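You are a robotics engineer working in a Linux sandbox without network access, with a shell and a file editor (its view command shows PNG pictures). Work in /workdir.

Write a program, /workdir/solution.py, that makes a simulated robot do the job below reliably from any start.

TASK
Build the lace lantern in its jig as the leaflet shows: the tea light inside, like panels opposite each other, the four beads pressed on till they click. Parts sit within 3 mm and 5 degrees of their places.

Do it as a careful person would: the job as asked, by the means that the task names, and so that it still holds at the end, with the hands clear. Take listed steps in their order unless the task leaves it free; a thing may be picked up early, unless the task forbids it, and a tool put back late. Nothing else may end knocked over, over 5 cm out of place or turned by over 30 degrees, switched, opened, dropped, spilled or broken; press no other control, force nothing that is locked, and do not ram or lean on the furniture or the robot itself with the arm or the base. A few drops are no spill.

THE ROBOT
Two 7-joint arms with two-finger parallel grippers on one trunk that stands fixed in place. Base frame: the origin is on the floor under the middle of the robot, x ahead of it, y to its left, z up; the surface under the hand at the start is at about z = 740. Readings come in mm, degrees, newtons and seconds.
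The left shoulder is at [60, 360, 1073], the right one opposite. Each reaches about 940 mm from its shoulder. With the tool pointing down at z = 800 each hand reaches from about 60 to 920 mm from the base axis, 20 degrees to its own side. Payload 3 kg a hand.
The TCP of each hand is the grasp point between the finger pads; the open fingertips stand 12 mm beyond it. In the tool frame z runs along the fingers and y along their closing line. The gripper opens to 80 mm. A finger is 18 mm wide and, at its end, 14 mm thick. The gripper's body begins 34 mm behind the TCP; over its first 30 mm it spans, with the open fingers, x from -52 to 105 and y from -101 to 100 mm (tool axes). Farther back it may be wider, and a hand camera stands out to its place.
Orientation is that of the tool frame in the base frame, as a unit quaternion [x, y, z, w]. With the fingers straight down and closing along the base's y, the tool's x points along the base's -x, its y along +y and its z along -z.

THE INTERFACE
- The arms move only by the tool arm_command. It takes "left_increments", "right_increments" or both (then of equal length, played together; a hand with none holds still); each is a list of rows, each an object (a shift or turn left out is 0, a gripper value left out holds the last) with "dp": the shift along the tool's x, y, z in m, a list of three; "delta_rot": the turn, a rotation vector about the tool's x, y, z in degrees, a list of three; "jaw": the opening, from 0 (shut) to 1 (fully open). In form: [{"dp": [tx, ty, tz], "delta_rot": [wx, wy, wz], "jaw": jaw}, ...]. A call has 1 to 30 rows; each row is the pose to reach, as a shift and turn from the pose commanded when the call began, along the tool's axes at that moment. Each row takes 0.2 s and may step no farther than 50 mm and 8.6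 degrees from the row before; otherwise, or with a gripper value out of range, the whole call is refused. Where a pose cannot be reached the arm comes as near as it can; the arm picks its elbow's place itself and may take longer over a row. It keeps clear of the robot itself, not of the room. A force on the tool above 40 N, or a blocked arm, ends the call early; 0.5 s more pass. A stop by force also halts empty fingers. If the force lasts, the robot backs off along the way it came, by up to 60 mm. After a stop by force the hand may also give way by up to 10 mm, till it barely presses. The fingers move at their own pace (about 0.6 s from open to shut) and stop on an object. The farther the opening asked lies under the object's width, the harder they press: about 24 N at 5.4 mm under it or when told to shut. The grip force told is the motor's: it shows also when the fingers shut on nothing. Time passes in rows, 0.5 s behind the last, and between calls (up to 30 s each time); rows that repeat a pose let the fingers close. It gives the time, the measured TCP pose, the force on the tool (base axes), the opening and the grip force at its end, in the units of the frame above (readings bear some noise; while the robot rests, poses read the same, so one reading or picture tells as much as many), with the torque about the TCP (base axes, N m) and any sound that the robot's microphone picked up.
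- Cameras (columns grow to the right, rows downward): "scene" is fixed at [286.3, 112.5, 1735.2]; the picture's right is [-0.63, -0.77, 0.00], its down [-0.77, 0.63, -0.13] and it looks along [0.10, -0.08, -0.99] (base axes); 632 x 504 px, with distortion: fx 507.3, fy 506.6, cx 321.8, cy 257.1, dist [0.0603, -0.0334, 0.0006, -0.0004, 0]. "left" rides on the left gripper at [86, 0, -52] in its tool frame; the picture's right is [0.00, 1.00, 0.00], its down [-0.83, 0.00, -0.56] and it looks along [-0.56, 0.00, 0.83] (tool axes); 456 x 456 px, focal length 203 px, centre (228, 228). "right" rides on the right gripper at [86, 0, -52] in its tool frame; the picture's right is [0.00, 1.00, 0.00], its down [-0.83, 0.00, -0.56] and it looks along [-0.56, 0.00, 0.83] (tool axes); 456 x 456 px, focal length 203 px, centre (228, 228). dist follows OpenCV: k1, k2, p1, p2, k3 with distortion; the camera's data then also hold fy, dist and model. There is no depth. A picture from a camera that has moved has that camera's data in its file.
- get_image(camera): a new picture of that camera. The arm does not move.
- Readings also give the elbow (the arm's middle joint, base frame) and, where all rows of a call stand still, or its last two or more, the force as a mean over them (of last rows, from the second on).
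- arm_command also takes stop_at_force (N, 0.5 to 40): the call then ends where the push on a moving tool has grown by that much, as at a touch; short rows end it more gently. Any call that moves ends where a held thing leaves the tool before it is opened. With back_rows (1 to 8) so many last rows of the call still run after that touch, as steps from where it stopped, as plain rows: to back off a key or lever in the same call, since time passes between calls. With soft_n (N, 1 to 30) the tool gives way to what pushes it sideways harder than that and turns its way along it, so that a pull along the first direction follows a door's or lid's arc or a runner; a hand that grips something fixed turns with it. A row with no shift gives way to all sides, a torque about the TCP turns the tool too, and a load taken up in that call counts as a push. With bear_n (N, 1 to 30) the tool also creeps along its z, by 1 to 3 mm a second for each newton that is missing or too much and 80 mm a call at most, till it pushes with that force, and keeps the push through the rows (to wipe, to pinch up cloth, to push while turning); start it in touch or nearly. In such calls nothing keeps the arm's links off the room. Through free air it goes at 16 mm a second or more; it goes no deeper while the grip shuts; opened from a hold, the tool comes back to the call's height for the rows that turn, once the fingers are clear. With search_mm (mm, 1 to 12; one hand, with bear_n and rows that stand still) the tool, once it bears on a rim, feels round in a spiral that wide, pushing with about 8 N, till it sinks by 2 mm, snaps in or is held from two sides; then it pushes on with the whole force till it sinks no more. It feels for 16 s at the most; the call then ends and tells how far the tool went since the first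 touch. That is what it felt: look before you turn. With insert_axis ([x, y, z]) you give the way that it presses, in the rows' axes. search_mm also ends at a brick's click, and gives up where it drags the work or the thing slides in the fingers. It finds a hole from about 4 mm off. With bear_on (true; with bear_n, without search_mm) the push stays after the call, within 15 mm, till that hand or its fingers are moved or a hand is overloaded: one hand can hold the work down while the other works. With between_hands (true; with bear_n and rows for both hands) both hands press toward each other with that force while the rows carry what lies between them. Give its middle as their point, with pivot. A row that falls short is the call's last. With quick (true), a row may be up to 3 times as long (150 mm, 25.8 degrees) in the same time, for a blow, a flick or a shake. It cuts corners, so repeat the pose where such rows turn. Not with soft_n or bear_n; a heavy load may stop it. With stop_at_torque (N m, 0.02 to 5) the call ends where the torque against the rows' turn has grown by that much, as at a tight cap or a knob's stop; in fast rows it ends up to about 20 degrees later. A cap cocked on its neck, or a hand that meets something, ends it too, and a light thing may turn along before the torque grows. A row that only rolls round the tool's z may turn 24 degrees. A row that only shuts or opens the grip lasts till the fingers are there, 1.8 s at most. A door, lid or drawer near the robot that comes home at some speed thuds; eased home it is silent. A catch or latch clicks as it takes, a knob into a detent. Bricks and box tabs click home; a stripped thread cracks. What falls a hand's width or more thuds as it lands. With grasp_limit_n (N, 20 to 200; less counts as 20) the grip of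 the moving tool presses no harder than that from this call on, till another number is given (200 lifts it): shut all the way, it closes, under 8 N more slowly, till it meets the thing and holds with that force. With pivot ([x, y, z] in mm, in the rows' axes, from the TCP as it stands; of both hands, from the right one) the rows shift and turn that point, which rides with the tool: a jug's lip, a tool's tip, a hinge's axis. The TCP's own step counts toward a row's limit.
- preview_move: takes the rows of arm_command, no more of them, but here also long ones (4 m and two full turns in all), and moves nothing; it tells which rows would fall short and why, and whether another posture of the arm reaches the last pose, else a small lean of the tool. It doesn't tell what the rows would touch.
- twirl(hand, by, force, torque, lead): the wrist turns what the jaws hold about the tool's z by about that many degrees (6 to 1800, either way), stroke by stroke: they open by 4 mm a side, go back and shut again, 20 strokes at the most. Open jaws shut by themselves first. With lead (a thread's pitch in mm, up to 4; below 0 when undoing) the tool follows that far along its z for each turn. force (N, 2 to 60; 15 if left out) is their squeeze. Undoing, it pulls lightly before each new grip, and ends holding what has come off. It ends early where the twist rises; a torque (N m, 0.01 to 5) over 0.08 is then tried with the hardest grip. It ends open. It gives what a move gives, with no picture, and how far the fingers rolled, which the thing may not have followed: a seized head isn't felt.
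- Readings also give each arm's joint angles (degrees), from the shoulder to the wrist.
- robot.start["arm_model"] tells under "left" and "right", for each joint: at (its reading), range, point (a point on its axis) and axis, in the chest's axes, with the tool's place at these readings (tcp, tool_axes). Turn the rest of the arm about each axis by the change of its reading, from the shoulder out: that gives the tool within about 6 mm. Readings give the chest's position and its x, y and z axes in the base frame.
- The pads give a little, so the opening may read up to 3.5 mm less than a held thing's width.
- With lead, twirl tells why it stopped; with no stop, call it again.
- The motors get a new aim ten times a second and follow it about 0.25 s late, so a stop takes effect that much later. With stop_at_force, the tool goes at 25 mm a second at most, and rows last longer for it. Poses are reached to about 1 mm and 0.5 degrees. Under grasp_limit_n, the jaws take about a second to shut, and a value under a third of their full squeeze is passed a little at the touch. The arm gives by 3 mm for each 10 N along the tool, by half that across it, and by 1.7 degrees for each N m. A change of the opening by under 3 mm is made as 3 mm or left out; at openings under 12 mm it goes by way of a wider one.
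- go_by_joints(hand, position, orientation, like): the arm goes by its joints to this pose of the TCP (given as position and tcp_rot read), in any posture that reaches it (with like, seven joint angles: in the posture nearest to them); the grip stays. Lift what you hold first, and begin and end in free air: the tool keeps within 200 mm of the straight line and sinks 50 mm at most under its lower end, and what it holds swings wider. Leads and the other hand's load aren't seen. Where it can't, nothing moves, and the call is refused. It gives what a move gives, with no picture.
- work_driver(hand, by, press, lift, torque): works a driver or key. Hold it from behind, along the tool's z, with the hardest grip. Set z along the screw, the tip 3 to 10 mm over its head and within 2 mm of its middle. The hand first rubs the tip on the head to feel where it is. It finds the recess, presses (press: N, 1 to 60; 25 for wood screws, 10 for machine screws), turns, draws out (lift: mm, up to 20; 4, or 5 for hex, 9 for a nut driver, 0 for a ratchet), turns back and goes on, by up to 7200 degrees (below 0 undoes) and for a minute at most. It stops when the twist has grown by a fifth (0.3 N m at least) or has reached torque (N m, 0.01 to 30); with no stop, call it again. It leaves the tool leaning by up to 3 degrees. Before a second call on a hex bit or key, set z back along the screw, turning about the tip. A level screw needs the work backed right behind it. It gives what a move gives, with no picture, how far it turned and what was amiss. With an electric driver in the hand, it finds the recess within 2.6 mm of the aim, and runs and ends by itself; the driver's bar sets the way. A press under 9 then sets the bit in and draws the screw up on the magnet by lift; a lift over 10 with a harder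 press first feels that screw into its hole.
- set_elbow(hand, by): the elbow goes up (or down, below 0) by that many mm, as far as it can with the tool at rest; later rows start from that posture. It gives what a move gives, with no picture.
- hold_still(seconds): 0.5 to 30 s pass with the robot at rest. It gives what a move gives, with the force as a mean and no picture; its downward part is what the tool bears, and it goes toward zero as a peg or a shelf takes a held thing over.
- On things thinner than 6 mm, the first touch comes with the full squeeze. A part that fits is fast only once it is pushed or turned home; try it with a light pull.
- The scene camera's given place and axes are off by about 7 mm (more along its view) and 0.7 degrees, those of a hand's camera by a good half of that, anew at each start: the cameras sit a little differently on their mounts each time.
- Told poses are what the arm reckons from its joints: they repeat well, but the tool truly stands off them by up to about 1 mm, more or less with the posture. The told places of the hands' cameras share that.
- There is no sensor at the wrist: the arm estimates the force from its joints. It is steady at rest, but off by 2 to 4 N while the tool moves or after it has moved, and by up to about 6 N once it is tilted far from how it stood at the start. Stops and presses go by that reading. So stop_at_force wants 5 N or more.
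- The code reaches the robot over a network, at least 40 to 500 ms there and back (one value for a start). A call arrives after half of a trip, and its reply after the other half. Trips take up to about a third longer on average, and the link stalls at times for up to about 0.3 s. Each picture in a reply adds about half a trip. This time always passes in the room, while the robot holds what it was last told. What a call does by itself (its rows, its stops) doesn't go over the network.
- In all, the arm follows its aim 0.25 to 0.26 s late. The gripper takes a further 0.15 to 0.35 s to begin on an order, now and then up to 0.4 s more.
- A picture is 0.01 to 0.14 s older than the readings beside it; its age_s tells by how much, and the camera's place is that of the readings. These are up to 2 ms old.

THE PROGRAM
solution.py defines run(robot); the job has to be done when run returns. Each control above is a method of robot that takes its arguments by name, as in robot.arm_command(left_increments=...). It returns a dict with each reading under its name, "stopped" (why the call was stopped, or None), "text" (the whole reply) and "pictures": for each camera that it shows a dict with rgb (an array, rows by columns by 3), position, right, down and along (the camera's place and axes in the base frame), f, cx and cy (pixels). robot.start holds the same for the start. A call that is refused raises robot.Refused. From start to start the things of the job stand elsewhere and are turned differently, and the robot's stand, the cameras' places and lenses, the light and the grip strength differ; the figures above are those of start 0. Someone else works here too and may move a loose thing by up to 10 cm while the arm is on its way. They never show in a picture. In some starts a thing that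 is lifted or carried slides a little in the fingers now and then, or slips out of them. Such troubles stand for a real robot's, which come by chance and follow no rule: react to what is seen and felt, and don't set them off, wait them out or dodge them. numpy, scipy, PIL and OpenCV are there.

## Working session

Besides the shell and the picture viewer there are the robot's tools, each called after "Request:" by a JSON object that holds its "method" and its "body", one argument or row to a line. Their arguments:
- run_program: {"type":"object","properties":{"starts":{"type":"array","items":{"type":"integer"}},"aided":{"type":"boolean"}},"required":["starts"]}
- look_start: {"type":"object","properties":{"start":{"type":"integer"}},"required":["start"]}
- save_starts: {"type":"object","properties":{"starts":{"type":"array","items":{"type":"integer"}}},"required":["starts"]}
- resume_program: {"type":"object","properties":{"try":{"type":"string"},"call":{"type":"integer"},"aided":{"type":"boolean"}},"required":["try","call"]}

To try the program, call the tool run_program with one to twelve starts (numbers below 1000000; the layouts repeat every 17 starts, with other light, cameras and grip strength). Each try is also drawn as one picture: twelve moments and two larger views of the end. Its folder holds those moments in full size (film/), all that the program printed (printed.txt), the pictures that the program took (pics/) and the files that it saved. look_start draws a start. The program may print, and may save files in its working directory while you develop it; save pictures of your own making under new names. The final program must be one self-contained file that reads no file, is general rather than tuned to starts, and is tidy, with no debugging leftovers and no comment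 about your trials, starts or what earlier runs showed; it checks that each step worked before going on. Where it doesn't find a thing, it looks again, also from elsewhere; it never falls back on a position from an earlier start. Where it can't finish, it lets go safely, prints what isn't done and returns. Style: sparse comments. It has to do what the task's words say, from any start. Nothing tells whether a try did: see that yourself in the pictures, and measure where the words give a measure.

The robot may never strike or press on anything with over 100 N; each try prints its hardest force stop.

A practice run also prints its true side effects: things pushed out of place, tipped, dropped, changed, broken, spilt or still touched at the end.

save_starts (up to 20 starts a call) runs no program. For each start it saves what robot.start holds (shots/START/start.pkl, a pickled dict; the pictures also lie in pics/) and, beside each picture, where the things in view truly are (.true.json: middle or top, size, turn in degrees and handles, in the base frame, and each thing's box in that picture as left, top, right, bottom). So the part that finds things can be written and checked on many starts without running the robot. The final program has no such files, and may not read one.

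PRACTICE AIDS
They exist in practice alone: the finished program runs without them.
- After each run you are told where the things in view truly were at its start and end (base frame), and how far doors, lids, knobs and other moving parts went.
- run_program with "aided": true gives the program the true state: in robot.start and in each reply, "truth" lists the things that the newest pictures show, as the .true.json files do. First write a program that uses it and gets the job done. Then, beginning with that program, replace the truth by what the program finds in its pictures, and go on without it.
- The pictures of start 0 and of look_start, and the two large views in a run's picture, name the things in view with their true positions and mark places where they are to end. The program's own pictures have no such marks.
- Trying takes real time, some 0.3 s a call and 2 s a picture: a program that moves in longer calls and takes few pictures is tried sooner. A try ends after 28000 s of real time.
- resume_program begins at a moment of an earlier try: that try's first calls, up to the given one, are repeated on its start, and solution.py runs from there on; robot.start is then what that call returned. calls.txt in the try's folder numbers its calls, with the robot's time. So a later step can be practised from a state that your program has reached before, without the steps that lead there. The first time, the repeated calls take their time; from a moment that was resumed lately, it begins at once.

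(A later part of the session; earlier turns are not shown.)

```bash
cd /workdir; cat src/e_kit.py
```

```text
# The kit

class Kind:
    """A kind of part: how deep it goes into its seat, how it is held, how it comes, may be laid aside and may land."""

    def __init__(self, name, count, depth, grips, rests, spares, falls, least=0.28):
        self.name, self.count, self.depth, self.least = name, count, depth, least
        self.shape, self.falls = SHAPES[name], falls
        self.rests = [self.resting(pose, pose[2, 3]) for pose in rests]
        self.spares = [self.resting(pose @ at(*-self.shape.middle), 0) for pose in spares]
        hands = np.array([tool @ hand_boxes(width + 10) for tool, _, width in grips])
        tools, self.costs, self.widths = (np.array(each)[clearance(hands, self.shape.boxes) > 2.5] for each in zip(*grips))
        self.grips, self.openings = self.shape.turns[:, None] @ tools, np.clip(self.widths + 11, 14, 80)

    def resting(self, pose, height):
        """The pose moved so that the part's lowest point is at this height."""
        return at(z=height - placed(pose, self.shape.points)[:, 2].min()) @ pose


def pinches(width, contacts, holds, cost=0.0, yaw=0, leans=(*range(-100, 101, 10), -25, 25, -45, 45)):
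    """Grips as tool pose, cost and width.

    Contacts are where the pads take the part, and holds are where on the pads, as the tool's x and z; the best come first.
    """
    return [(tool_pose(contact, yaw, lean) @ at(-x, 0, -z), cost + 0.4 * (j + k), width)
            for (j, contact), (k, (x, z)), lean in itertools.product(enumerate(contacts), enumerate(holds), leans)]


def on_axis(*heights):
    return np.outer(heights, UP)


def tipped(*angles):
    return [at(pitch=angle) for angle in angles]


def propped(pose, angles=(), ways=(0, 90, 180, 270)):
    """A pose and the ways in which it may be tilted by what it lies on."""
    return np.array([pose] + [at(yaw=way, pitch=angle) @ at(yaw=-way) @ pose for angle in angles for way in ways])


def shortfall(width):
    """How far above its seat a part is let go: a panel held by its edges has to slide down the last stretch."""
    return 45.0 * (width > 70)


CORNER_HOLDS = [(-4.5, 8.5), (4.5, 8.5)]
SLOPES, ROUND = (6, 12, 20, 30, 42, 56, 72), range(-180, 180, 10)
PANEL = dict(count=2, depth=POST_TOP, rests=tipped(0), falls=[propped(at(roll=90), SLOPES, range(0, 181, 45))],
             spares=[at(y=25, roll=20) @ at(pitch=90), at(y=32, roll=20), at(roll=90)],
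             grips=pinches(2, on_axis(75, 83), [(0, 3.5), (0, 6.5)])
             + [grip for corner in grid([-1, 1], [0], [-1, 1]) for grip in pinches(2, 48 * UP + corner * [(23, 0, 34), (32, 0, 42.5)], [(0, 7.5)], 2, 0, ROUND)]
             + pinches(75, on_axis(86, 60, 35, 10), [(0, 6), (0, 11.8), (-9, 13.4), (9, 13.4)], 3, 90, range(-140, 141, 10)))
KINDS = {kind.name: kind for kind in (
    Kind('post', count=4, depth=12, rests=[at(z=2)], spares=tipped(90), falls=[propped(at(pitch=90), SLOPES, (0, 180)), propped(at())],
         grips=pinches(16, on_axis(78.5, 88, 60, 35, 10), [(0, 6), (0, 10)] + CORNER_HOLDS, leans=range(-140, 141, 10))),
    Kind('pink panel', **PANEL),
    Kind('teal panel', **PANEL),
    Kind('roof', count=1, depth=6, rests=tipped(0), spares=tipped(0, 25, 45, 122),
         falls=[propped(at(), SLOPES), propped(at(pitch=122), SLOPES[1:4:2])],
         grips=pinches(16, on_axis(39), [(0, 3), (0, 6)] + CORNER_HOLDS, leans=range(-130, 131, 10))
         + pinches(62, [(x, 0, 7) for x in (0, -18, 18)], [(0, 6)], 3, 0, ROUND)),
    Kind('frame', count=1, depth=17, rests=[at(z=8)], spares=tipped(0, 25), falls=[propped(at(), SLOPES, range(0, 360, 45))],
         grips=pinches(27, [(x, 40.5, 4) for x in (0, -16, 16)], [(0, 2), (0, 5), (0, 8), (0, 9.5)] + CORNER_HOLDS)),
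    Kind('tea light', count=1, depth=5, rests=tipped(0), spares=tipped(0, 25, 45, 90),
         falls=[propped(at(), SLOPES[1:5]), propped(at(pitch=90)), propped(at(pitch=136))],
         grips=pinches(38, on_axis(12, 9), [(0, 7), (0, 9)] + CORNER_HOLDS, leans=range(-170, 171, 10))),
    Kind('bead', count=4, depth=9, rests=tipped(0, 90), spares=tipped(0, 10, 20, 90), falls=[propped(at()), propped(at(pitch=90))],
         grips=pinches(16, on_axis(8, 11), [(0, 5.5), (0, 8.5)] + CORNER_HOLDS, leans=(*range(-120, 121, 10), -25, 25)), least=0.24))}

# The leaflet's steps: each part's kind and its seat.
STEPS = ([('tea light', at(z=-5))] + [('post', at(x, y)) for x, y in CORNERS]
         + [('pink panel', at(x, 0, 0, 90)) for x in (SOCKET, -SOCKET)]
         + [('teal panel', at(0, y)) for y in (SOCKET, -SOCKET)] + [('frame', at(z=POST_TOP))]
         + [('bead', at(x, y, FRAME_TOP)) for x, y in CORNERS] + [('roof', at(z=FRAME_TOP - 6))])
WALLING, TOPPING = ('post', 'pink panel', 'teal panel', 'frame'), ('bead', 'roof')
WORK_AREA = (-235, 200, -420, 420)
FAINT, CLEAR = 0.15, 0.35


class Part:
    """A part where it was last seen, and how well; seat is set once it is built in."""

    def __init__(self, name, pose, score=1.0, seat=None):
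        self.name, self.shape, self.pose, self.score, self.seat = name, SHAPES[name], pose, score, seat
        self.sure, self.hemmed = score > (0.5 if name == 'bead' else CLEAR) and pose[2, 2] > 0.99, None
        self.trail = []

    @property
    def middle(self):
        return placed(self.pose, self.shape.middle)

    @property
    def in_the_way(self):
        return clearance((self.pose @ self.shape.boxes)[None], column(60, MAT_Z, 150)[None])[0] < 0


def misfit(shape, pose, seat):
    """The seat turned the way that is nearest to the pose, and how far the pose is off it in mm and degrees."""
    options = seat @ shape.turns
    seat = options[np.argmax((options[:, :3, :3] * pose[:3, :3]).sum((1, 2)))]
    if shape.round:
        seat = seat @ at(yaw=untwist(inv(seat) @ pose)[5])
    return seat, norm(placed(pose, shape.middle) - placed(seat, shape.middle)), norm(untwist(inv(seat) @ pose)[3:])


def around(point, reach):
    return point[0] - reach, point[0] + reach, point[1] - reach, point[1] + reach


class Table:
    """What is known to be on the table."""

    def __init__(self):
        self.base = Part('base', np.eye(4), seat=np.eye(4))
        self.parts = [self.base]
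        self.fixtures = [at(yaw=90 * k) @ box(61, 68, -42, 42, MAT_Z, -6) for k in range(4)]
        self.mat = box(-600, 600, -900, 900, TABLE_Z, MAT_Z)
        self.lost, self.ghosts = {}, []

    def things(self, *without):
        return np.concatenate([self.fixtures, [at(z=-1) @ self.mat]]
                              + [part.pose @ part.shape.boxes for part in self.parts if part not in without])

    def obstacles(self, *without):
        return np.r_[self.things(*without), [self.mat, box(-600, 600, -900, 900, -100, TABLE_Z)]]

    def loose(self, name):
        return [part for part in self.parts if part.name == name and part.seat is None]

    def seated(self, name, near, within):
        return [part for part in self.parts if part.name == name and part.seat is not None
                and norm(part.seat[:2, 3] - near[:2, 3]) < within]

    def forget(self, part):
        if part in self.parts:
            self.parts.remove(part)
        self.lost[part.name] = part

    def spot(self, name, views, area, count=1, fallen=False, hints=()):
        """New parts of a kind that the pictures show in an area, or at the hinted poses."""
        kind, shape = KINDS[name], SHAPES[name]
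        if count < 1 or not views:
            return []
        boxes = np.concatenate([self.things()] + [ghost.pose @ shape.boxes for ghost in self.ghosts if ghost.name == name])
        for view in views:
            view.block(boxes)
        poses = np.concatenate([resting_poses(shape, rest, views, area, self.mat) for rest in kind.rests])
        found = search(shape, poses, views, boxes, count) + [refine(shape, pose, views, boxes, 2) for pose in hints]
        if fallen:
            relief = Relief(self.obstacles())
            poses = np.concatenate([fallen_poses(shape, tilts, views, area, relief) for tilts in kind.falls])
            if shape.colours[0] != 'pale':
                poses = np.r_[poses, wedged_poses(shape, views, area)]
            found += [(score - 0.03, pose) for score, pose in search(shape, poses, views, boxes, count, tilted=True)]
        found.sort(key=lambda entry: -entry[0])
        log('spot', name, *[(score, untwist(pose)) for score, pose in found])  #dbg
        return [Part(name, pose, score) for score, pose in found[:count] if score > FAINT]

    def follow(self, part, views, shift):
        boxes = self.things(part)
        for view in views:
            view.block(boxes)
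        return refine(part.shape, part.pose, views, boxes, shift)

    def survey(self, views):
        for view in views:
            view.block(NOTHING)
        self.fixtures.append(find_leaflet(views))
        self.mat = find_mat(views)
        for names in (('post', 'teal panel', 'pink panel', 'roof', 'frame'), KINDS):
            for name in names:
                self.parts += self.spot(name, views, WORK_AREA, KINDS[name].count - len(self.loose(name)))
            self.parts[1:] = [Part(part.name, *self.follow(part, views, 2)[::-1]) for part in self.parts[1:]]
            if names is not KINDS:
                self.parts = [part for part in self.parts if part.sure]
        self.note_holders()

    def note_holders(self):
        """Adds the stand and the rails that the parts came in to the obstacles."""
        posts, frames, pinks, teals = ([part.pose for part in self.loose(name) if part.sure]
                                       for name in ('post', 'frame', 'pink panel', 'teal panel'))
        if posts:
            (x0, y0), (x1, y1) = np.min(posts, 0)[:2, 3] - 11, np.max(posts, 0)[:2, 3] + 11
            self.fixtures.append(box(x0, x1, y0, y1, MAT_Z, -4.5))
        self.fixtures += [pose @ box(-31, 31, y - 4, y + 4, 0, 17) for pose in pinks + teals for y in (-6.5, 6.5)]
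        self.fixtures += [at(*pose[:3, 3]) @ box(-42, 42, y - 6, y + 6, -8, -0.5) for pose in frames for y in (-40, 40)]

    def check(self, part, views):
        """Measures a part that should be in its seat, and gives its score."""
        boxes, foot = self.things(part), at(*part.seat[:3, 3])
        for view in views:
            view.block(boxes)
        seat, twirl = misfit(part.shape, part.pose, part.seat)[0], 0.01 if part.shape.round else 1.0
        play, tilt = (0.25, 0.8) if part.name == 'post' else (0.7, 0.3)
        pose = climb(part.shape, seat, views, [play, play, 0, tilt, tilt, twirl], (1.6, 1.2, 0.9), foot)
        part.pose = fit(part.shape, pose, views, boxes, [play, play, 0.5, tilt, tilt, twirl], foot)
        score = outline_score(part.shape, part.pose[None], views, 1.2)[0]
        log('  check', part.name, score, untwist(inv(foot) @ part.pose @ inv(seat) @ foot))  #dbg
        return score

    def goal(self, part, seat, views):
        """The seat as the parts that form it really stand."""
        if part.name in ('tea light', 'post'):
            return seat
        if part.name == 'bead':
            boxes, pin = self.things(*self.seated('post', seat, 20)), at(*seat[:3, 3])
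            pin = fit(PIN, pin, views, boxes, [0.6, 0.6, 0.3] + [0.01] * 3, reaches=(4, 3, 2))
            log('  pin', outline_score(PIN, pin[None], views, 1.0)[0], (pin - seat)[:3, 3])  #dbg
            return at(*(pin - seat)[:2, 3]) @ seat
        if part.name == 'roof':
            frame = self.seated('frame', seat, 100)[0]
            self.check(frame, views)
            actual = frame.pose @ inv(misfit(frame.shape, frame.pose, frame.seat)[0]) @ seat
            return at(*(actual - seat)[:2, 3]) @ seat
        posts = self.seated('post', seat, 70 if part.name == 'frame' else 50)
        for post in posts:
            self.check(post, views)
        feet = np.array([post.seat[:2, 3] - seat[:2, 3] for post in posts])
        leans = np.array([placed(post.pose, POST_TOP * UP)[:2] - post.seat[:2, 3] for post in posts])
        yaw = np.degrees((feet[:, 0] * leans[:, 1] - feet[:, 1] * leans[:, 0]).sum() / (feet ** 2).sum())
        return at(*(seat[:3, 3] + [*leans.mean(0), 0]), yaw) @ at(*-seat[:3, 3]) @ seat

    def held_pose(self, part, tool, views):
        """Measures a part in the fingers, where it can slide and swing in the plane of the pads."""
        shape, boxes, twirl = part.shape, self.things(part), 0.01 if part.shape.round else 1.0
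        for view in views:
            view.block(boxes)
        kept = fit(shape, part.pose, views, boxes, [0.7, 0.5, 0.7, 0.4, 0.5, twirl], tool, (3, 2.5, 2, 1.5))
        slides = np.arange(-9, min(30, shape.radius), 1.5)[:, None] * -tool[2, :3] * [1, 0, 1]
        swings = twist(grid([0], [0], [0], [0], np.arange(-15, 15.1, 1.5) if shape.radius > 15 else [0], [0]))
        if shape.radius > 15:
            slides = np.r_[slides, grid(np.arange(-6, 6.1, 1.5), [0], np.arange(-9, 30, 1.5))]
        poses = (tool @ twist(np.c_[slides, 0 * slides])[:, None] @ swings @ inv(tool) @ kept).reshape(-1, 4, 4)
        slid = poses[np.argmax(support(shape, poses, views, 1.2))]
        slid = fit(shape, slid, views, boxes, [1.5, 0.3, 1.5, 0.3, 1.5, twirl], tool, (3, 2.5, 2, 1.5))
        old, new = support(shape, np.array([kept, slid]), views, 1.0)
        log('held', old, untwist(inv(tool) @ kept @ inv(part.pose) @ tool), new, untwist(inv(tool) @ slid @ inv(part.pose) @ tool))  #dbg
        return slid if new > 1.05 * old + 0.02 else kept


# Planning a grasp

Plan = collections.namedtuple('Plan', 'cost part arm width opening grasp goal')


def cramp(tools, openings, obstacles):
    """A cost for the hand's lean and for how little room it has to come straight down; infinite where it has none."""
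    sizes, size = np.unique(np.broadcast_to(openings, tools.shape[:-2]), return_inverse=True)
    hands = np.array([hand_boxes(opening, 9.0) for opening in sizes]).reshape(-1, 12, 4, 4)
    lean = np.degrees(np.arccos(np.clip(-tools[..., 2, 2], -1, 1)))
    gaps = np.where((np.abs(tools[..., 2, 1]) < 0.5) & (lean < 95), 12.0, 0.0)
    for height in (0, 8, 22, 45, 80, 115):
        free = gaps > 3.5
        bodies = (at(z=height) @ tools[free])[:, None] @ hands[size.reshape(free.shape)[free]]
        gap = clearance(bodies, obstacles, 12.0 if height else 4.0)
        gaps[free] = np.minimum(gaps[free], gap if height else 12 * (gap > 3.5))
    return np.where(gaps > 3.5, (lean / 25) ** 2 + (12 - gaps) / 4, np.inf)


def hovering(grasp):
    """From where the hand comes down to a grasp, in the plane of its pads."""
    return at(*40 * unit(UP - grasp[2, 1] * grasp[:3, 1])) @ grasp


def easiest(arm, tools, costs, headroom):
    """The least cost over a grip's turns, and the turn that has it."""
    costs, usable = costs.copy(), np.isfinite(costs)
    costs[usable] += arm.strain(tools[usable], headroom)
    return costs.min(0), costs.argmin(0)


def best_plan(arms, part, pose, seat, obstacles):
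    """The easiest way to take a part from a pose to a seat; its cost is infinite if there is none."""
    kind = KINDS[part.name]
    grasps, ends = pose @ kind.grips, raised(seat, shortfall(kind.widths) * (seat[2, 2] > 0.99)) @ kind.grips
    wider = np.minimum(kind.openings + 7, 80)
    wide, narrow = cramp(grasps, wider, obstacles), cramp(grasps, kind.openings, obstacles) + 1
    taking, setting = np.minimum(wide, narrow), np.full(narrow.shape, np.inf)
    possible = np.isfinite(taking).any(0)
    setting[:, possible] = cramp(ends[:, possible], kind.openings[possible], obstacles)
    floors, best = kind.costs + taking.min(0) + setting.min(0), Plan(np.inf, part, *[None] * 5)
    for some, arm in itertools.product(np.array_split(np.argsort(floors), len(floors) // 8 + 1), arms):
        if floors[some[0]] + 1 >= best.cost:
            break
        first, takes = easiest(arm, grasps[:, some], taking[:, some], 90)
        last, puts = easiest(arm, ends[:, some], setting[:, some], max(90, kind.depth + 32))
        for k, cost, take, put in zip(some, kind.costs[some] + first + last, takes, puts):
            if cost < best.cost:
                opening = wider[k] if wide[take, k] < narrow[take, k] else kind.openings[k]
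                goal = seat @ kind.grips[put, k] @ inv(kind.grips[take, k])
                best = Plan(cost, part, arm, kind.widths[k], opening, grasps[take, k], goal)
    return best


def grippable(arms, part, pose, obstacles):
    kind = KINDS[part.name]
    costs = cramp(pose @ kind.grips, kind.openings, obstacles)
    tools = (pose @ kind.grips)[costs < min(np.sort(costs, None)[:150].max() + 1e-6, 9)]
    return any(np.isfinite(arm.strain(tools, 90)).any() for arm in arms)


def hemmed_in(arms, table, part, seat):
    """Whether a part that is needed late will be much harder to get at once the walls stand."""
    rest = table.obstacles(part, *[other for other in table.parts[1:] if other.name not in TOPPING])
    built = np.concatenate([rest] + [pose @ SHAPES[name].boxes for name, pose in STEPS if name not in TOPPING])
    now, later = (best_plan(arms, part, part.pose, seat, boxes).cost for boxes in (rest, built))
    return later >= min(now + 3, 8)


def open_spots(table, part):
    """Roomy places on the mat: before the jig and at either end."""
    things, spots = table.things(part), grid(np.arange(-150, 80, 20), np.arange(-300, 301, 20), [MAT_Z])
    spots = spots[(ground(1.1 * spots, table.mat) == MAT_Z) & (norm((spots - part.middle)[:, :2], axis=1) > 40)]
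    gaps = clearance((twist(np.c_[spots, 0 * spots]) @ column(1, 0, 150))[:, None], things[things[:, 2, 3] > MAT_Z], 100.0)
    return [spots[np.argmax(gaps - norm(spots[:, :2] - near, axis=1) / 4)] for near in ((-150, 0), (-40, 290), (-40, -290))]


def plan_into_the_open(arms, table, part, seat):
    """The easiest way to put an awkwardly placed part down where there is room, as near to upright as it can be brought."""
    obstacles, spares = table.obstacles(part), KINDS[part.name].spares
    stands = spares[0][2, 2] > 0.99
    skews = (0, 20, -20, 40, -40) if part.name == 'bead' and part.pose[2, 2] < 0.5 else (0,)
    poses = [at(*part.middle, skew) @ at(*-part.middle) @ part.pose for skew in skews]
    pose = next((pose for pose in poses if grippable(arms, part, pose, obstacles)), None)
    if pose is None:
        return None

    @functools.cache
    def onward(spot, yaw, upright):
        """What it will take to get the part from there to its seat, or else onto its foot."""
        if upright:
            return best_plan(arms, part, at(*spot), seat, obstacles).cost
        return min(best_plan(arms, part, at(*spot, yaw) @ spares[-1], goal, obstacles).cost + extra
                   for goal, extra in [(seat, 2)] + [(at(*spot, yaw) @ rest, 6) for rest in spares[-2:-1] if stands])

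    options = [(np.inf, None)]
    for rest, spot in itertools.product(spares if pose is poses[0] else spares[-1:], open_spots(table, part)):
        upright = stands and rest[2, 2] > 0.5
        for yaw in range(0, 360, 45 if rest[2, 2] < 0.99 else 360):
            target = at(*spot, yaw) @ rest
            if clearance((at(z=2) @ target @ part.shape.solid)[None], table.things(part))[0] > 1.5:
                plan = best_plan(arms, part, pose, target, obstacles)
                if np.isfinite(plan.cost):
                    later = min(onward(tuple(spot), yaw * (not upright), upright), 30)
                    options.append((plan.cost + 2 * later, plan._replace(goal=plan.goal @ inv(pose) @ part.pose)))
        if min(cost for cost, _ in options) < 40 - 15 * upright:
            break
    return min(options, key=lambda option: option[0])[1]


def pushes(table, part):
    """Straight pushes that a part has room for: a frame where they meet it, their length and where it gets to."""
    things, shape = table.things(part), part.shape
    for yaw in range(0, 360, 30):
        way = at(*part.middle[:2], 0, yaw)
        body = placed(inv(way) @ part.pose, shape.filling)
        inertia, ends = (body[:, :2] ** 2).sum(1).mean(), (body[:, 1].min(), body[:, 1].max())
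        for aside, length in grid([0] + [0.7 * end for end in ends if abs(end) > 30], (20, 40, 70)):
            shares = np.linspace(0, length, 9) / (inertia + aside ** 2)
            poses = way @ twist(np.outer(shares, [inertia, 0, 0, 0, 0, -np.degrees(aside)])) @ inv(way) @ part.pose
            gaps = clearance((at(z=3) @ poses)[:, None] @ shape.solid, things)
            middle = placed(poses[-1], shape.middle)
            floors = ground(np.array([part.middle, middle, middle + 12 * way[:3, 0]]), table.mat)
            met = body[np.abs(body[:, 1] - aside) < 9]
            if gaps.min() > min(gaps[0], 2.5) - 0.5 and np.ptp(floors) == 0 and middle[0] > WORK_AREA[0] + 40 and len(met):
                x, _, z = met[np.argmin(met @ [1, 0, 0.2])]
                yield way @ at(x, aside, max(z, floors[0])), length, poses[-1]


def plan_nudge(arms, table, part):
    """The easiest push with a finger after which a part can be gripped: arm, opening, start, end and the part's pose."""
    obstacles, options = table.obstacles(part), []
    ways = grid((0, 20, 40, 60, 80), (-1, 1), (0, -6, 6), range(0, 360, 90), (0, -15, 15, -25, 25))
    fingers = np.array([tool_pose((-16, off, 3 + abs(lean) / 6), turn, lean) @ at(0, side * (opening / 2 + 7), -12)
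                        for opening, side, off, turn, lean in ways])
    for contact, length, pose in pushes(table, part):
        starts, shift = contact @ fingers, (length + 7) * contact[:3, 0]
        costs = cramp(starts, ways[:, 0], table.obstacles()) + length / 30 + np.abs(ways) @ [1 / 60, 0, 1 / 4, 0, 0]
        for share in (0.5, 1):
            some = np.isfinite(costs)
            costs[some] += cramp(at(*share * shift) @ starts[some], ways[some, 0], obstacles) / 2
        some = np.argsort(costs)[:min(40, np.isfinite(costs).sum())]
        for arm in arms if len(some) else ():
            totals = costs[some] + arm.strain(starts[some], 90) + arm.strain(at(*shift) @ starts[some])
            k = some[np.argmin(totals)]
            options.append((totals.min(), (arm, ways[k, 0], starts[k], at(*shift) @ starts[k], pose)))
    return next((plan for cost, plan in sorted(options, key=lambda option: option[0])
                 if np.isfinite(cost) and grippable(arms, part, plan[-1], obstacles)), None)
```

```bash
cd /workdir; head -c 29000 src/f_job.py
```

```text
# The job

CAMERA = np.array([[0, -0.829, -0.559, 86], [1, 0, 0, 0], [0, -0.559, 0.829, -52], [0, 0, 0, 1]])


def camera_on(target, distance, yaw, lean):
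    """The tool pose from which the camera sees the target clear of the fingers."""
    pose = tool_pose((0, 0, 0), yaw, lean)
    return at(*(target - placed(pose, CAMERA[:3, 3] + distance * np.array([-0.375, 0, 0.927])))) @ pose


class Job:
    def __init__(self, robot):
        self.robot, self.readings = robot, dict(robot.start)
        self.arms = [Arm(robot, self.readings, 'left', 1), Arm(robot, self.readings, 'right', -1)]
        self.table = Table()
        self.overview, self.vain_hunts, self.doubted = None, collections.Counter(), []

    def other(self, arm):
        return self.arms[arm is self.arms[0]]

    def look(self, arm):
        picture = self.robot.get_image(camera=arm.name)['pictures'][arm.name]
        return View(picture, arm, [(each, each.told @ hand_boxes(each.opening)) for each in self.arms])

    # Moving

    def move(self, arm, end, opening=80):
        """Takes a hand to a pose round everything else; an empty one takes the opening on the way."""
        opening = arm.opening if arm.load else opening
        for whim, margin in ((0, 15), (0, 7), (1, 12), (2, 7), (0, 3)):
            if apart(end, arm.pose) < 3 and abs(opening - arm.opening) < 4:
                return
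            router = Router(arm, self.other(arm), self.table.obstacles(arm.load), max(opening, arm.opening), margin)
            way = router.find(end, whim)
            if not way:
                continue
            with contextlib.suppress(Refusal):
                if way[0].cost:
                    arm.go(way[0].pose, step=30)
                for stop in way[1:]:
                    arm.swing(stop.pose, stop.joints, 3 * (margin < 15))
                if not arm.load and abs(opening - arm.opening) > 3:
                    arm.set_jaw(opening)
                if apart(end, arm.pose) > 3:
                    arm.go(end, step=30)
                return
        raise Setback('the arm finds no way there')

    def travel(self, arm, end, opening=80):
        self.move(self.other(arm), self.other(arm).home)
        self.move(arm, end, opening)

    def withdraw(self):
        """Takes both hands out of the way, the outer one first if it can."""
        outer, inner = sorted(self.arms, key=lambda arm: -arm.side * arm.pose[1, 3])
        with contextlib.suppress(Setback):
            self.move(outer, outer.home)
        self.move(inner, inner.home)
        self.move(outer, outer.home)
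        return True

    def watch(self, holder, end):
        """Brings the idle hand to where it sees best how the part sits between the other hand's pads."""
        arm, part, tool = self.other(holder), holder.load, holder.pose
        part.pose = tool @ holder.grip
        target = 0.7 * placed(part.pose, part.shape.middle * 0.5) + 0.3 * placed(end @ holder.grip, part.shape.middle * 0.5)
        poses = np.array([camera_on(target, distance, -yaw * arm.side, lean) for yaw in range(-15, 136, 15)
                          for distance, lean in ((240, 45), (270, 30), (290, 48), (320, 32), (380, 25))])
        poses = poses[np.isfinite(arm.strain(poses))]
        busy = holder.bodies(holder.postures(raised(end, np.linspace(0, (tool - end)[2, 3] + 10, 3)), holder.joints), 50)
        bodies, merits = arm.bodies(arm.postures(poses)), []
        poses = poses[(clearance(bodies, busy.reshape(-1, 4, 4), 60.0) > BERTH + 3) & (clearance(bodies, self.table.obstacles(part)) > 18)]
        for pose in poses:
            camera = Camera(pose @ CAMERA, np.r_[tool @ hand_boxes(holder.opening), pose @ hand_boxes(80)])
            points, _, _, length, gradient = camera.edges(part.shape, part.pose, self.table.things(part))
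            slopes = jacobian(tool, points, gradient)[:, [0, 2, 4]]
            merits.append(np.linalg.slogdet(slopes.T * length @ slopes + np.eye(3))[1])
        for k in np.argsort(merits - arm.strain(poses) / 4)[::-1][:8]:
            with contextlib.suppress(Setback):
                self.move(arm, poses[k])
                log('watch', merits[k], max(merits), untwist(poses[k] @ CAMERA)[:3], arm.joints.round())  #dbg
                if holder.reaches(end):
                    return
        self.move(arm, arm.home)

    # Looking round

    def tour(self, arm, stops):
        """Pictures from those of the poses that the arm gets to."""
        views = []
        for pose in stops:
            with contextlib.suppress(Setback):
                self.travel(arm, pose)
                views.append(self.look(arm))
        if len(views) < len(stops): log('tour', len(views), len(stops))  #dbg
        return views

    def views_of(self, target, distance):
        """Pictures of a place from several sides, from no nearer than the distance."""
        arm, obstacles, stops = self.arms[int(target[1] < 0)], self.table.obstacles(), []
        things = self.table.things()
        things = things[clearance(things[:, None], (at(*target) @ column(1, -1, 1))[None]) > 3]
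        for yaw in (55, -5, -65, -125):
            poses = np.array([camera_on(target, distance + more, yaw * arm.side, lean)
                              for more in (0, 40, 80, 130) for lean in (10, -10, 25)])
            poses = poses[np.isfinite(arm.strain(poses)) & (clearance(poses[:, None] @ hand_boxes(80), obstacles, 25.0) > 20)]
            eyes = (poses @ CAMERA)[:, :3, 3]
            stops += [pose for pose, eye in zip(poses, eyes) if first_hit(eye, (target - eye)[None], things)[0] > 1][:1]
        if len(stops) < 2:
            stops += [camera_on(target, 330, yaw * arm.side, -15) for yaw in (0, -90)]
        return self.tour(arm, stops)

    def find_base(self):
        for x, y in ((540, 200), (470, 140), (620, 260)):
            views = []
            for arm in self.arms:
                pose = inv(arm.kit) @ tool_pose((x, y * arm.side, 1120), 0, -20)
                arm.go(at(z=(pose - arm.pose)[2, 3]) @ arm.pose)
                arm.swing(pose, arm.postures(pose[None])[0])
                views.append(self.look(arm))
                views[-1].block(NOTHING)
            poses = resting_poses(BASE, at(z=-MAT_Z), views, around((0, 0), 250), self.table.mat)
            for score, pose in search(BASE, poses, views, NOTHING):
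                log('base', score, untwist(pose))  #dbg
                if score > 0.25:
                    pose = misfit(BASE, np.eye(4), at(*pose[:2, 3], 0, untwist(pose)[5]))[0]
                    for arm in self.arms:
                        arm.kit = arm.kit @ pose
                    return views
        raise Setback('the base is not to be seen')

    def prepare(self):
        """Finds the base, calibrates each hand's camera on it and surveys the table."""
        self.table = Table()
        views = self.find_base()
        unknown = [box(-250, 150, -400, 400, MAT_Z, 115), box(150, 400, -400, 400, MAT_Z, 60), box(240, 400, -400, 400, 60, 240)]
        self.table.fixtures += unknown
        for arm in self.arms:
            stops = [tool_pose((x, y * arm.side, z), 0, lean) for x, y, z, lean in ((30, 230, 230, -20), (100, 165, 215, -34), (30, 90, 230, -20))]
            stops += [camera_on(np.zeros(3), 240, yaw * arm.side, lean) for yaw, lean in ((65, -5), (0, 20), (-70, -5))]
            stops += [camera_on(80 * UP, 300, -50 * arm.side, 30)]
            views += self.tour(arm, stops)
            calibrate(arm, [view for view in views if view.arm is arm])
            log('cal', arm.name, untwist(arm.kit), untwist(arm.mount), [norm(v.own_error[:3, 3]).round(2) for v in views if v.arm is arm])  #dbg
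        del self.table.fixtures[-len(unknown):]
        self.table.survey(views)
        for arm, idle in (self.arms, self.arms[::-1]):
            arm.bounds = np.r_[WALLS, grown(idle.bodies(idle.postures(idle.home[None]))[0], 15)]
        keep('survey', self, views)  #dbg
        return True

    def examine(self, name, place, hints=()):
        """The best match of a part in close looks at a place, if there is any."""
        radius = SHAPES[name].radius
        views = self.views_of(place, 110 + 2.5 * radius)
        hints = [pose for pose in hints if norm(placed(pose, SHAPES[name].middle) - place) < 2 * radius + 30]
        keep('examine', self, views, name=name, place=place, hints=hints)  #dbg
        return self.table.spot(name, views, around(place, 25 + radius), 1, True, hints)

    def sightings(self, name, leads, hints):
        """Matches of a missing part at the leads, and then all over the table from there outward."""
        for place in leads:
            yield from self.examine(name, place, hints)
        for place in sorted(grid([-120, 110], [-280, -95, 95, 280], [10]), key=lambda place: norm(place - (leads + [UP])[0])):
            views = self.views_of(place, 260)
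            keep('hunt', self, views, name=name, place=place)  #dbg
            for part in self.table.spot(name, views, around(place, 150), 2, True):
                yield from self.examine(name, part.middle, [part.pose])

    def admit(self, sightings):
        """Takes the first clear sighting of a part, or else the best fair one; tells whether there was one."""
        seen = self.table.ghosts = []
        for part in sightings:
            seen.append(part)
            if part.score > CLEAR + 0.03:
                break
        self.table.ghosts = []
        best = max(seen, key=lambda part: part.score, default=None)
        if not best or best.score < KINDS[best.name].least:
            return False
        best.sure = True
        self.table.parts.append(best)
        return True

    def take_stock(self, needed, seat):
        """Makes sure of doubtful parts and looks for missing ones, since they may lie in the way."""
        table, before = self.table, self.overview
        self.withdraw()
        self.overview = self.robot.get_image(camera='scene')['pictures']['scene']
        for part in [part for part in table.parts if not part.sure]:
            table.parts.remove(part)
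            if not self.admit(self.examine(part.name, part.middle, [part.pose])):
                table.forget(part)
        for name, kind in KINDS.items():
            while sum(part.name == name for part in table.parts) < kind.count and self.vain_hunts[name] < 1 + 2 * (name == needed):
                leads, hints, lost = [], [seat] * (name == needed), table.lost.pop(name, None)
                if lost and before:
                    vacated = grown(lost.pose @ lost.shape.boxes, 12)
                    leads = changed_places(before, self.overview, self.arms[0].kit, table.obstacles(), vacated)[:3]
                    leads += lost.trail + [lost.middle]
                    hints.append(lost.pose)
                    keep('leads', self, [], name=name, scenes=(before['number'], self.overview['number']), vacated=vacated)  #dbg
                log('hunt', name, *leads)  #dbg
                leads += [placed(seat, kind.shape.middle)] * (name == needed)
                self.vain_hunts[name] += not self.admit(self.sightings(name, leads, hints))

    def lantern_views(self):
        """A picture from each hand, tied to the base."""
        views = [self.look(arm) for arm in self.arms]
        for view in views:
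            anchor(view, self.table.things(self.table.base))
        return views

    # Taking a part

    def take(self, plan):
        """Looks at the part once more from just above, and grips it."""
        arm, part, table = plan.arm, plan.part, self.table
        log('plan', part.name, arm.name, plan.cost, plan.opening, part.middle, 'grip', untwist(inv(part.pose) @ plan.grasp)[:3], 'lean', np.degrees(np.arccos(-0.9999999 * np.array([plan.grasp[2, 2], (plan.goal @ inv(part.pose) @ plan.grasp)[2, 2]]))))  #dbg
        arm.mishaps.append(plan.grasp)
        self.travel(arm, hovering(plan.grasp), plan.opening)
        views = [self.look(arm)]
        score, pose = table.follow(part, views, 1.5)
        rest = at(*-part.pose[:2, 3], -ground(part.middle, table.mat)) @ part.pose
        nearby = resting_poses(part.shape, rest, views, around(part.middle, 40 + part.shape.radius), table.mat)
        nearby = search(part.shape, nearby, views, table.things(part))
        log('hover', part.score, score, untwist(pose @ inv(part.pose) @ at(*part.middle)) - np.r_[part.middle, 0, 0, 0], 'nearby', *[(s, (p - part.pose)[:3, 3]) for s, p in nearby])  #dbg
        keep('hover', self, views, part=part, pose=pose)  #dbg
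        if score < 0.4 * min(part.score, 0.6) or any(other > score + 0.15 and misfit(part.shape, there, pose)[1] > 4 for other, there in nearby):
            if all(norm(part.middle - place) > 4 for place in self.doubted):
                self.doubted.append(part.middle)
                table.forget(part)
                raise Setback('it is no longer where it was')
            pose = part.pose
        shift = placed(pose, part.shape.middle) - part.middle
        pose = at(*np.clip(shift[:2], -4, 4)) @ part.pose if part.shape.round or pose[2, 2] < 0.99 else pose
        grasp, part.pose = pose @ inv(part.pose) @ plan.grasp, pose
        arm.go(hovering(grasp))
        part.sure = False
        if arm.play(arm.path(grasp, step=6), stop_at_force=8) and arm.pose[2, 3] > grasp[2, 3] + 2:
            raise Setback('the hand met something on the way down')
        arm.settle(np.zeros(3), grasp[:3, 3], 1.0, 1.0)
        if shortfall(plan.width):
            arm.lower(4.5, 5, 1)
        arm.set_jaw(0)
        log('grip', arm.opening, untwist(inv(grasp) @ arm.pose))  #dbg
        if not max(plan.width - 4, 0.5) < arm.opening < plan.width + (2.5 if pose[2, 2] > 0.5 else 6):
            arm.set_jaw(plan.opening)
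            raise Setback('the fingers did not get it')
        arm.grip = inv(arm.pose) @ pose
        arm.grip[1, 3] = (inv(grasp) @ pose)[1, 3]
        arm.load, arm.origin, part.sure = part, pose, True
        arm.mishaps.pop()

    def carry(self, arm, pose):
        """Takes the held part to a pose."""
        arm.lift(16, 8)
        self.travel(arm, pose @ inv(arm.grip))

    def release(self, arm):
        arm.load.pose = arm.pose @ arm.grip
        arm.set_jaw(max(arm.opening + 12, 14))
        arm.lift(45)

    def put_down(self, arm, pose):
        """Sets the held part down outside the lantern."""
        part = arm.load
        self.carry(arm, at(z=40) @ pose)
        arm.lower(44, 6)
        if part.name == 'post' and (arm.pose @ arm.grip - pose)[2, 3] > 6:
            arm.feel_in()
        self.release(arm)
        part.sure = False

    def move_into_the_open(self, part, seat):
        """Tells whether the hand could get at the part."""
        plan = plan_into_the_open(self.arms, self.table, part, seat)
        log('into the open', part.name, part.middle, plan and plan.cost)  #dbg
        if plan:
            self.take(plan)
            self.put_down(plan.arm, plan.goal)
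        return bool(plan)

    def nudge(self, part):
        """Pushes a part out of a corner where the fingers cannot close on it; tells whether there was a way."""
        plan = plan_nudge(self.arms, self.table, part)
        part.sure = False
        if plan:
            arm, opening, start, end, pose = plan
            log('nudge', part.name, part.middle, arm.name, opening, untwist(start), end[:3, 3], placed(pose, part.shape.middle))  #dbg
            arm.mishaps.append(start)
            self.travel(arm, at(z=40) @ start, opening)
            if arm.play(arm.path(start, step=5), stop_at_force=7):
                raise Setback('the hand met something')
            if 'panel' in part.name:
                arm.lower(5, 5, 1)
            shift = (end - start)[:3, 3]
            if not arm.play(arm.path(at(*shift) @ arm.pose, step=3), stop_at_force=9):
                part.pose = pose
            arm.go(at(*UP - 3 * unit(shift)) @ arm.pose)
            arm.lift(45)
        return bool(plan)

    def make_room(self):
        """Moves a part that the lantern would hem in, if the hand can get at one; tells whether it did."""
        for name in TOPPING:
            seat = dict(STEPS)[name]
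            for part in self.table.loose(name):
                if part.hemmed is None:
                    part.hemmed = hemmed_in(self.arms, self.table, part, seat)
                if part.hemmed and self.move_into_the_open(part, seat):
                    return True
        return False

    # Setting it in

    def measure(self, arm):
        part, tool = arm.load, arm.pose
        part.pose = tool @ arm.grip
        views = self.lantern_views()
        part.pose = self.table.held_pose(part, tool, views)
        keep('measure', self, views, part=part, pose=part.pose, tool=tool, grip=arm.grip)  #dbg
        arm.grip = inv(tool) @ part.pose
        return views

    def start_panel(self, arm, goal, side):
        """One lower corner into its groove, then the other, so that the panel's length need not fit at once."""
        def tool(x, z, tilt):
            return goal @ at(side * (37.5 + x), 0, POST_TOP + z, 0, side * tilt) @ at(-side * 37.5) @ inv(arm.grip)
        start, corner = tool(-1.2, 2.5, 3.5), placed(arm.grip, [side * 15, 0, 0])
        arm.go(at(z=2) @ start, start)
        arm.settle(corner, placed(start, corner), 0.4, 1.0)
        stops = [tool(-1.2, -2, 3.5), tool(1, -2.5, 3.5), tool(1, -8, 3.5), tool(0, -14, 0)]
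        return not arm.play(arm.path(*stops, step=1.6, turn=0.9), stop_at_force=5)

    def insert(self, arm, goal, attempt):
        """Lowers the held part into its seat; tells whether it went all the way."""
        name, depth = arm.load.name, KINDS[arm.load.name].depth

        def height():
            return (arm.pose @ arm.grip)[2, 3] - goal[2, 3] - shortfall(arm.opening)
        arm.snapped = False
        if 'panel' in name:
            if not self.start_panel(arm, goal, np.sign(goal[:3, 0] @ arm.pose[:3, 0]) * (-1) ** attempt):
                log('no start', height())  #dbg
                return False
            arm.lower(height() - 5, 10, 4)
            arm.lower(min(height(), 8) + 4, 7)
        else:
            arm.go(at(z=depth + 3) @ goal @ inv(arm.grip))
            arm.settle(arm.grip[:3, 3], goal[:3, 3] + (depth + 3) * UP, 0.4, 1.0)
            arm.lower(height() + 5, 6)
        log('height', height())  #dbg
        if name in ('post', 'bead') and height() > 6 and not arm.snapped:
            arm.feel_in()
            log('searched', height(), untwist(inv(goal) @ arm.pose @ arm.grip))  #dbg
        if name == 'bead':
            for force in (20, 30):
                if height() < 6 and not arm.snapped:
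                    arm.lower(0.4 * force + 2, force)
                    log('pressed', height(), arm.snapped)  #dbg
            return arm.snapped or height() < 3
        return height() < min(depth / 2, 4)

    def set_in(self, arm, seat):
        """Carries the held part over its seat, measures it there and sets it in."""
        part, kind = arm.load, KINDS[arm.load.name]
        self.carry(arm, at(z=kind.depth + 32) @ seat)
        self.watch(arm, at(z=shortfall(arm.opening)) @ seat @ inv(arm.grip))
        for attempt in range(6):
            self.measure(arm)
            seat = misfit(part.shape, part.pose, seat)[0]
            arm.go(at(z=kind.depth + 7) @ seat @ inv(arm.grip))
            goal = self.table.goal(part, seat, self.measure(arm))
            aside = 0.45 * min(attempt, 3) * (attempt > 1) * np.array([np.cos(2.4 * attempt), np.sin(2.4 * attempt)])
            if self.insert(arm, at(*aside) @ goal, attempt):
                return
            arm.lift(seat[2, 3] + kind.depth + 20 - (arm.pose @ arm.grip)[2, 3], 10)
        raise Setback('it would not go in')

    def press_home(self, arm, part):
        """Pushes a bead that sits on its pin, or a panel that stands in its grooves, home with the fingertips."""
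        bead, heading = part.name == 'bead', np.degrees(np.arctan2(*part.pose[1::-1, 1]))
        top = placed(part.pose, 2 * part.shape.middle)
        tips = np.array([tool_pose(top + (17 if bead else 17 + shortfall(75)) * UP, heading + yaw) for yaw in range(0, 360, 45 if bead else 180)])
        tip = tips[np.argmin(arm.strain(tips))]
        self.travel(arm, at(z=20) @ tip, 0)
        arm.go(tip, step=8)
        for force in (20, 32) if bead else (7,):
            if not arm.snapped:
                arm.lower(arm.pose[2, 3] - top[2] - 12 + 0.4 * force, force)
        arm.lift(45)

    def fetch(self, name, seat):
        """Takes the handiest part of a kind, and gives the plan for it; or else makes one handier."""
        table, loose = self.table, self.table.loose(name)
        if not loose:
            raise Setback('it is not to be found')
        for part in loose:
            if 'panel' in name and part.pose[2, 2] < 0.99:
                ends = part.pose, part.pose @ at(z=96, pitch=180)
                part.pose = min(ends, key=lambda pose: (best_plan(self.arms, part, pose, seat, table.obstacles(part)).cost, -pose[2, 2]))
        plans = [best_plan(self.arms, part, part.pose, seat, table.obstacles(part)) for part in loose]
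        plan = min(plans, key=lambda plan: plan.cost + apart(at(*plan.part.middle), at(*seat[:3, 3])) / 100 * (name == 'bead') - 100 * plan.part.in_the_way)
        if plan.cost > (8 if name == 'bead' else 15) and self.move_into_the_open(plan.part, seat):
            return None
        if np.isinf(plan.cost):
            if any(self.nudge(part) for part in loose):
                return None
            raise Setback('the hand cannot get at it')
        self.take(plan)
        return plan

    def fit_part(self, name, seat, attempt):
        """One try at a step; tells whether it is done."""
        table, kind = self.table, KINDS[name]
        self.take_stock(name, seat)
        for part in table.loose(name):
            if np.less(misfit(part.shape, part.pose, seat)[1:], (2.0, 3.0)).all() and name != 'bead':
                part.seat = seat
                return True
        if name in WALLING and attempt < 8 and self.make_room():
            return False
        plan = self.fetch(name, seat)
        if not plan:
            return False
        arm, part = plan.arm, plan.part
        arm.mishaps.append(plan.goal @ inv(arm.grip))
        self.set_in(arm, plan.goal)
        arm.mishaps.pop()
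        self.release(arm)
        part.pose, part.sure = plan.goal, False
        if shortfall(plan.width) or (name == 'bead' and not arm.snapped):
            self.press_home(arm, part)
        part.seat = plan.goal
        views = self.lantern_views()
        score = table.check(part, views)
        log('placed', score)  #dbg
        keep('placed', self, views, part=part, pose=part.pose)  #dbg
        part.sure = arm.snapped if name == 'bead' else score > 0.7 * kind.least
        if not part.sure:
            raise Setback('it does not sit in its place')
        return True

    def free_the_hands(self):
        """Gives up on what has been dropped, and puts back what is still held."""
        for arm in self.arms:
            if arm.load and arm.dropped:
                arm.load.pose, arm.load.trail = arm.origin, [arm.pose[:3, 3] * (1, 1, 0)]
                self.table.forget(arm.load)
                arm.load = None
            if arm.load:
                self.put_down(arm, arm.origin)

    def persist(self, title, step):
        """Tries a step until it is done; tells whether it is."""
        log('==', title, self.readings['time_s'])  #dbg
        troubles = collections.Counter()
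        for attempt in range(24):
            try:
                self.free_the_hands()
                if step(attempt):
                    return True
            except Setback as setback:
                log('SETBACK', title, setback)  #dbg
                print(f'{title}: {setback}')
                troubles[str(setback)] += 1
                if troubles[str(setback)] == 5:
                    break
        return False

    def build(self):
        steps = list(STEPS)
        if self.persist('survey', lambda attempt: self.prepare()):
            while steps and self.persist(steps[0][0], functools.partial(self.fit_part, *steps[0])):
                del steps[0]
        self.persist('clearing the hands', lambda attempt: self.withdraw())
        print('Not done: ' + ', '.join(name for name, _ in steps) if steps else 'The lantern is built.')


def run(robot):
    Job(robot).build()
```

```bash
cd /workdir; tail -c +29001 src/f_job.py; cat shim.py x_drop.py x_short.py; cat lg.py
```

```text
import pickle as _pickle, traceback as _tb, time as _time
np.set_printoptions(precision=2, suppress=True, linewidth=250)
_KEPT, _CALLS, _F, _CAP, _print = [], [], [], 1400, print
def print(*a):
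    if str(a[0]).startswith(('Not', 'The l')): _print(*a); log(*a)
def _fmt(a):
    if isinstance(a, (float, np.floating)): return '%.2f' % a
    if isinstance(a, (list, tuple)): return '[' + ', '.join(map(_fmt, a)) + ']'
    return ' '.join(str(a).split())
def log(*a):
    if not _F: _F.append(open('out.txt', 'w'))
    _print(len(_CALLS), *map(_fmt, a), file=_F[0]); _F[0].flush()
def keep(tag, job, views, part=None, **data):
    _KEPT.append(dict(tag=tag, call=len(_CALLS), arms={a.name: dict(kit=a.kit, mount=a.mount, offset=a.offset, birch=a.birch, side=a.side) for a in job.arms},
                      views=[dict(number=v.number, arm=v.arm.name, hands=[(a.name, h) for a, h in v.told_hands], own_error=v.own_error) for v in views],
                      parts=[(p.name, p.pose.copy(), p.score, p.seat) for p in job.table.parts], part=job.table.parts.index(part) if part in job.table.parts else None,
                      fixtures=list(job.table.fixtures), mat=job.table.mat, **{'name': part and part.name, **data}))
_HARD = []
class _Rec:
    def __init__(s, robot): s.r, s.start, s.Refused = robot, robot.start, robot.Refused
    def __getattr__(s, name):
        def call(**kw):
            if len(_CALLS) > _CAP: raise RuntimeError('dev cap')
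            out = getattr(s.r, name)(**kw)
            _CALLS.append((name, {k: v for k, v in kw.items() if 'increments' not in k}, dict(out, pictures={c: {k: v for k, v in p.items() if k != 'rgb'} for c, p in out['pictures'].items()})))
            for p in out['pictures'].values(): p['number'] = len(_CALLS)
            if 'hardest press' in out['text'] and 'hardest press' not in _CALLS[-2][2]['text'] and not _HARD: _HARD.append(1); log('HARD', out['text'].partition('hardest press')[2][:60])
            if 'heard' in out['text']: log('HEARD', [l for l in out['text'].split('\n') if l.startswith('heard')])
            return out
        return call
_run = run
def run(robot):
    import cProfile, resource
    pr = cProfile.Profile()
    try:
        pr.runcall(_run, _Rec(robot))
    except Exception:
        log(_tb.format_exc()); _print(_tb.format_exc()[-300:])
    finally:
        log('cpu', _time.process_time(), resource.getrusage(0).ru_maxrss / 1e3); pr.dump_stats('prof.out')
        _pickle.dump(dict(kept=_KEPT, calls=_CALLS, start={k: v for k, v in robot.start.items() if k != 'pictures'}), open('log.pkl', 'wb'))

_CAP = 1700
_ODDS = {'post': 0.0, 'tea light': 0.0, 'frame': 0.0, 'roof': 0.0, 'bead': 0.0, 'pink panel': 0.5, 'teal panel': 0.5}
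_RND, _swing, _go, _take, _DUE, _COUNT = np.random.default_rng(), Arm.swing, Arm.go, Job.take, [], collections.Counter()
def _take2(job, plan):
    _take(job, plan)
    n = plan.part.name
    _DUE[:] = ['go' if _RND.random() < 0.4 else 'swing'] * int(_RND.random() < _ODDS[n] and _COUNT[n] < 1 + (n in ('bead', 'post')))
def _drop(arm, f):
    log('INJECT', _DUE.pop(), arm.load.name, f, (arm.pose @ arm.grip)[:3, 3]); _COUNT[arm.load.name] += 1
    load, arm.load = arm.load, None
    arm.play([arm.pose] * 4, arm.opening + 12); arm.play([arm.pose], 0)
    arm.load = load; arm.play([arm.pose])
def _swing2(arm, pose, joints, more=0):
    if arm.load and _DUE:
        f = _RND.uniform(0, 0.9); q = arm.joints + f * (joints - arm.joints)
        _swing(arm, inv(arm.kit) @ arm.linkage.tools(q[None])[0], q); _drop(arm, f)
    _swing(arm, pose, joints, more)
def _go2(arm, *stops, **pace):
    if arm.load and _DUE == ['go'] and pace.get('step') == 30:
        f = _RND.uniform(0.3, 1); _go(arm, at(*f * (stops[-1] - arm.pose)[:3, 3]) @ arm.pose, **pace); _drop(arm, f)
    _go(arm, *stops, **pace)
Arm.swing, Arm.go, Job.take = _swing2, _go2, _take2

_fit = Job.fit_part
Job.fit_part = lambda job, name, *a: name in ('frame', 'bead', 'roof', 'tea light') or _fit(job, name, *a)
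Job.make_room = lambda job: False
import sys,re,glob
# condensed log: lg.py RUNGLOB [from to]
for f in sorted(glob.glob(f'/workdir/runs/{sys.argv[1]}/out.txt')):
    print('##',f.split('/')[-2]); seen={}
    a,b=(int(sys.argv[2]),int(sys.argv[3])) if len(sys.argv)>3 else (0,1e9); full=len(sys.argv)>4
    for l in open(f):
        try: n=int(l.split()[0])
        except Exception: continue
        if not a<=n<=b: continue
        if not full and (n<37 or not re.search('SETBACK|STOPPED|REFUSED|SHORT|NO WAY|HARD|INJECT|thud|hunt|spot|nudge|Trace|cpu|Not done|no start|searched|the open|tour',l)): continue
        if ' spot ' in l:
            m=re.findall(r'\[(-?\d\.\d\d), \[([^\]]*)\]\]',l); l=l[:l.find('[')]+' '.join(f"{s}@"+','.join(f'{float(x):.0f}' for x in p.split()) for s,p in m[:2])
        l=re.sub(r'(\d+\.\d)\d(?=[ \]])',r'\1',l.strip()) if not full and ' spot ' not in l else l.strip()
        key=re.sub(r'[-\d.]+','',l)[:30]+str(re.findall(r'-?\d+',l)[1:2]); seen[key]=seen.get(key,0)+1
        if seen[key]<=(99 if full or 'spot' in l else 3): print(l[:190 if full else 130])
```

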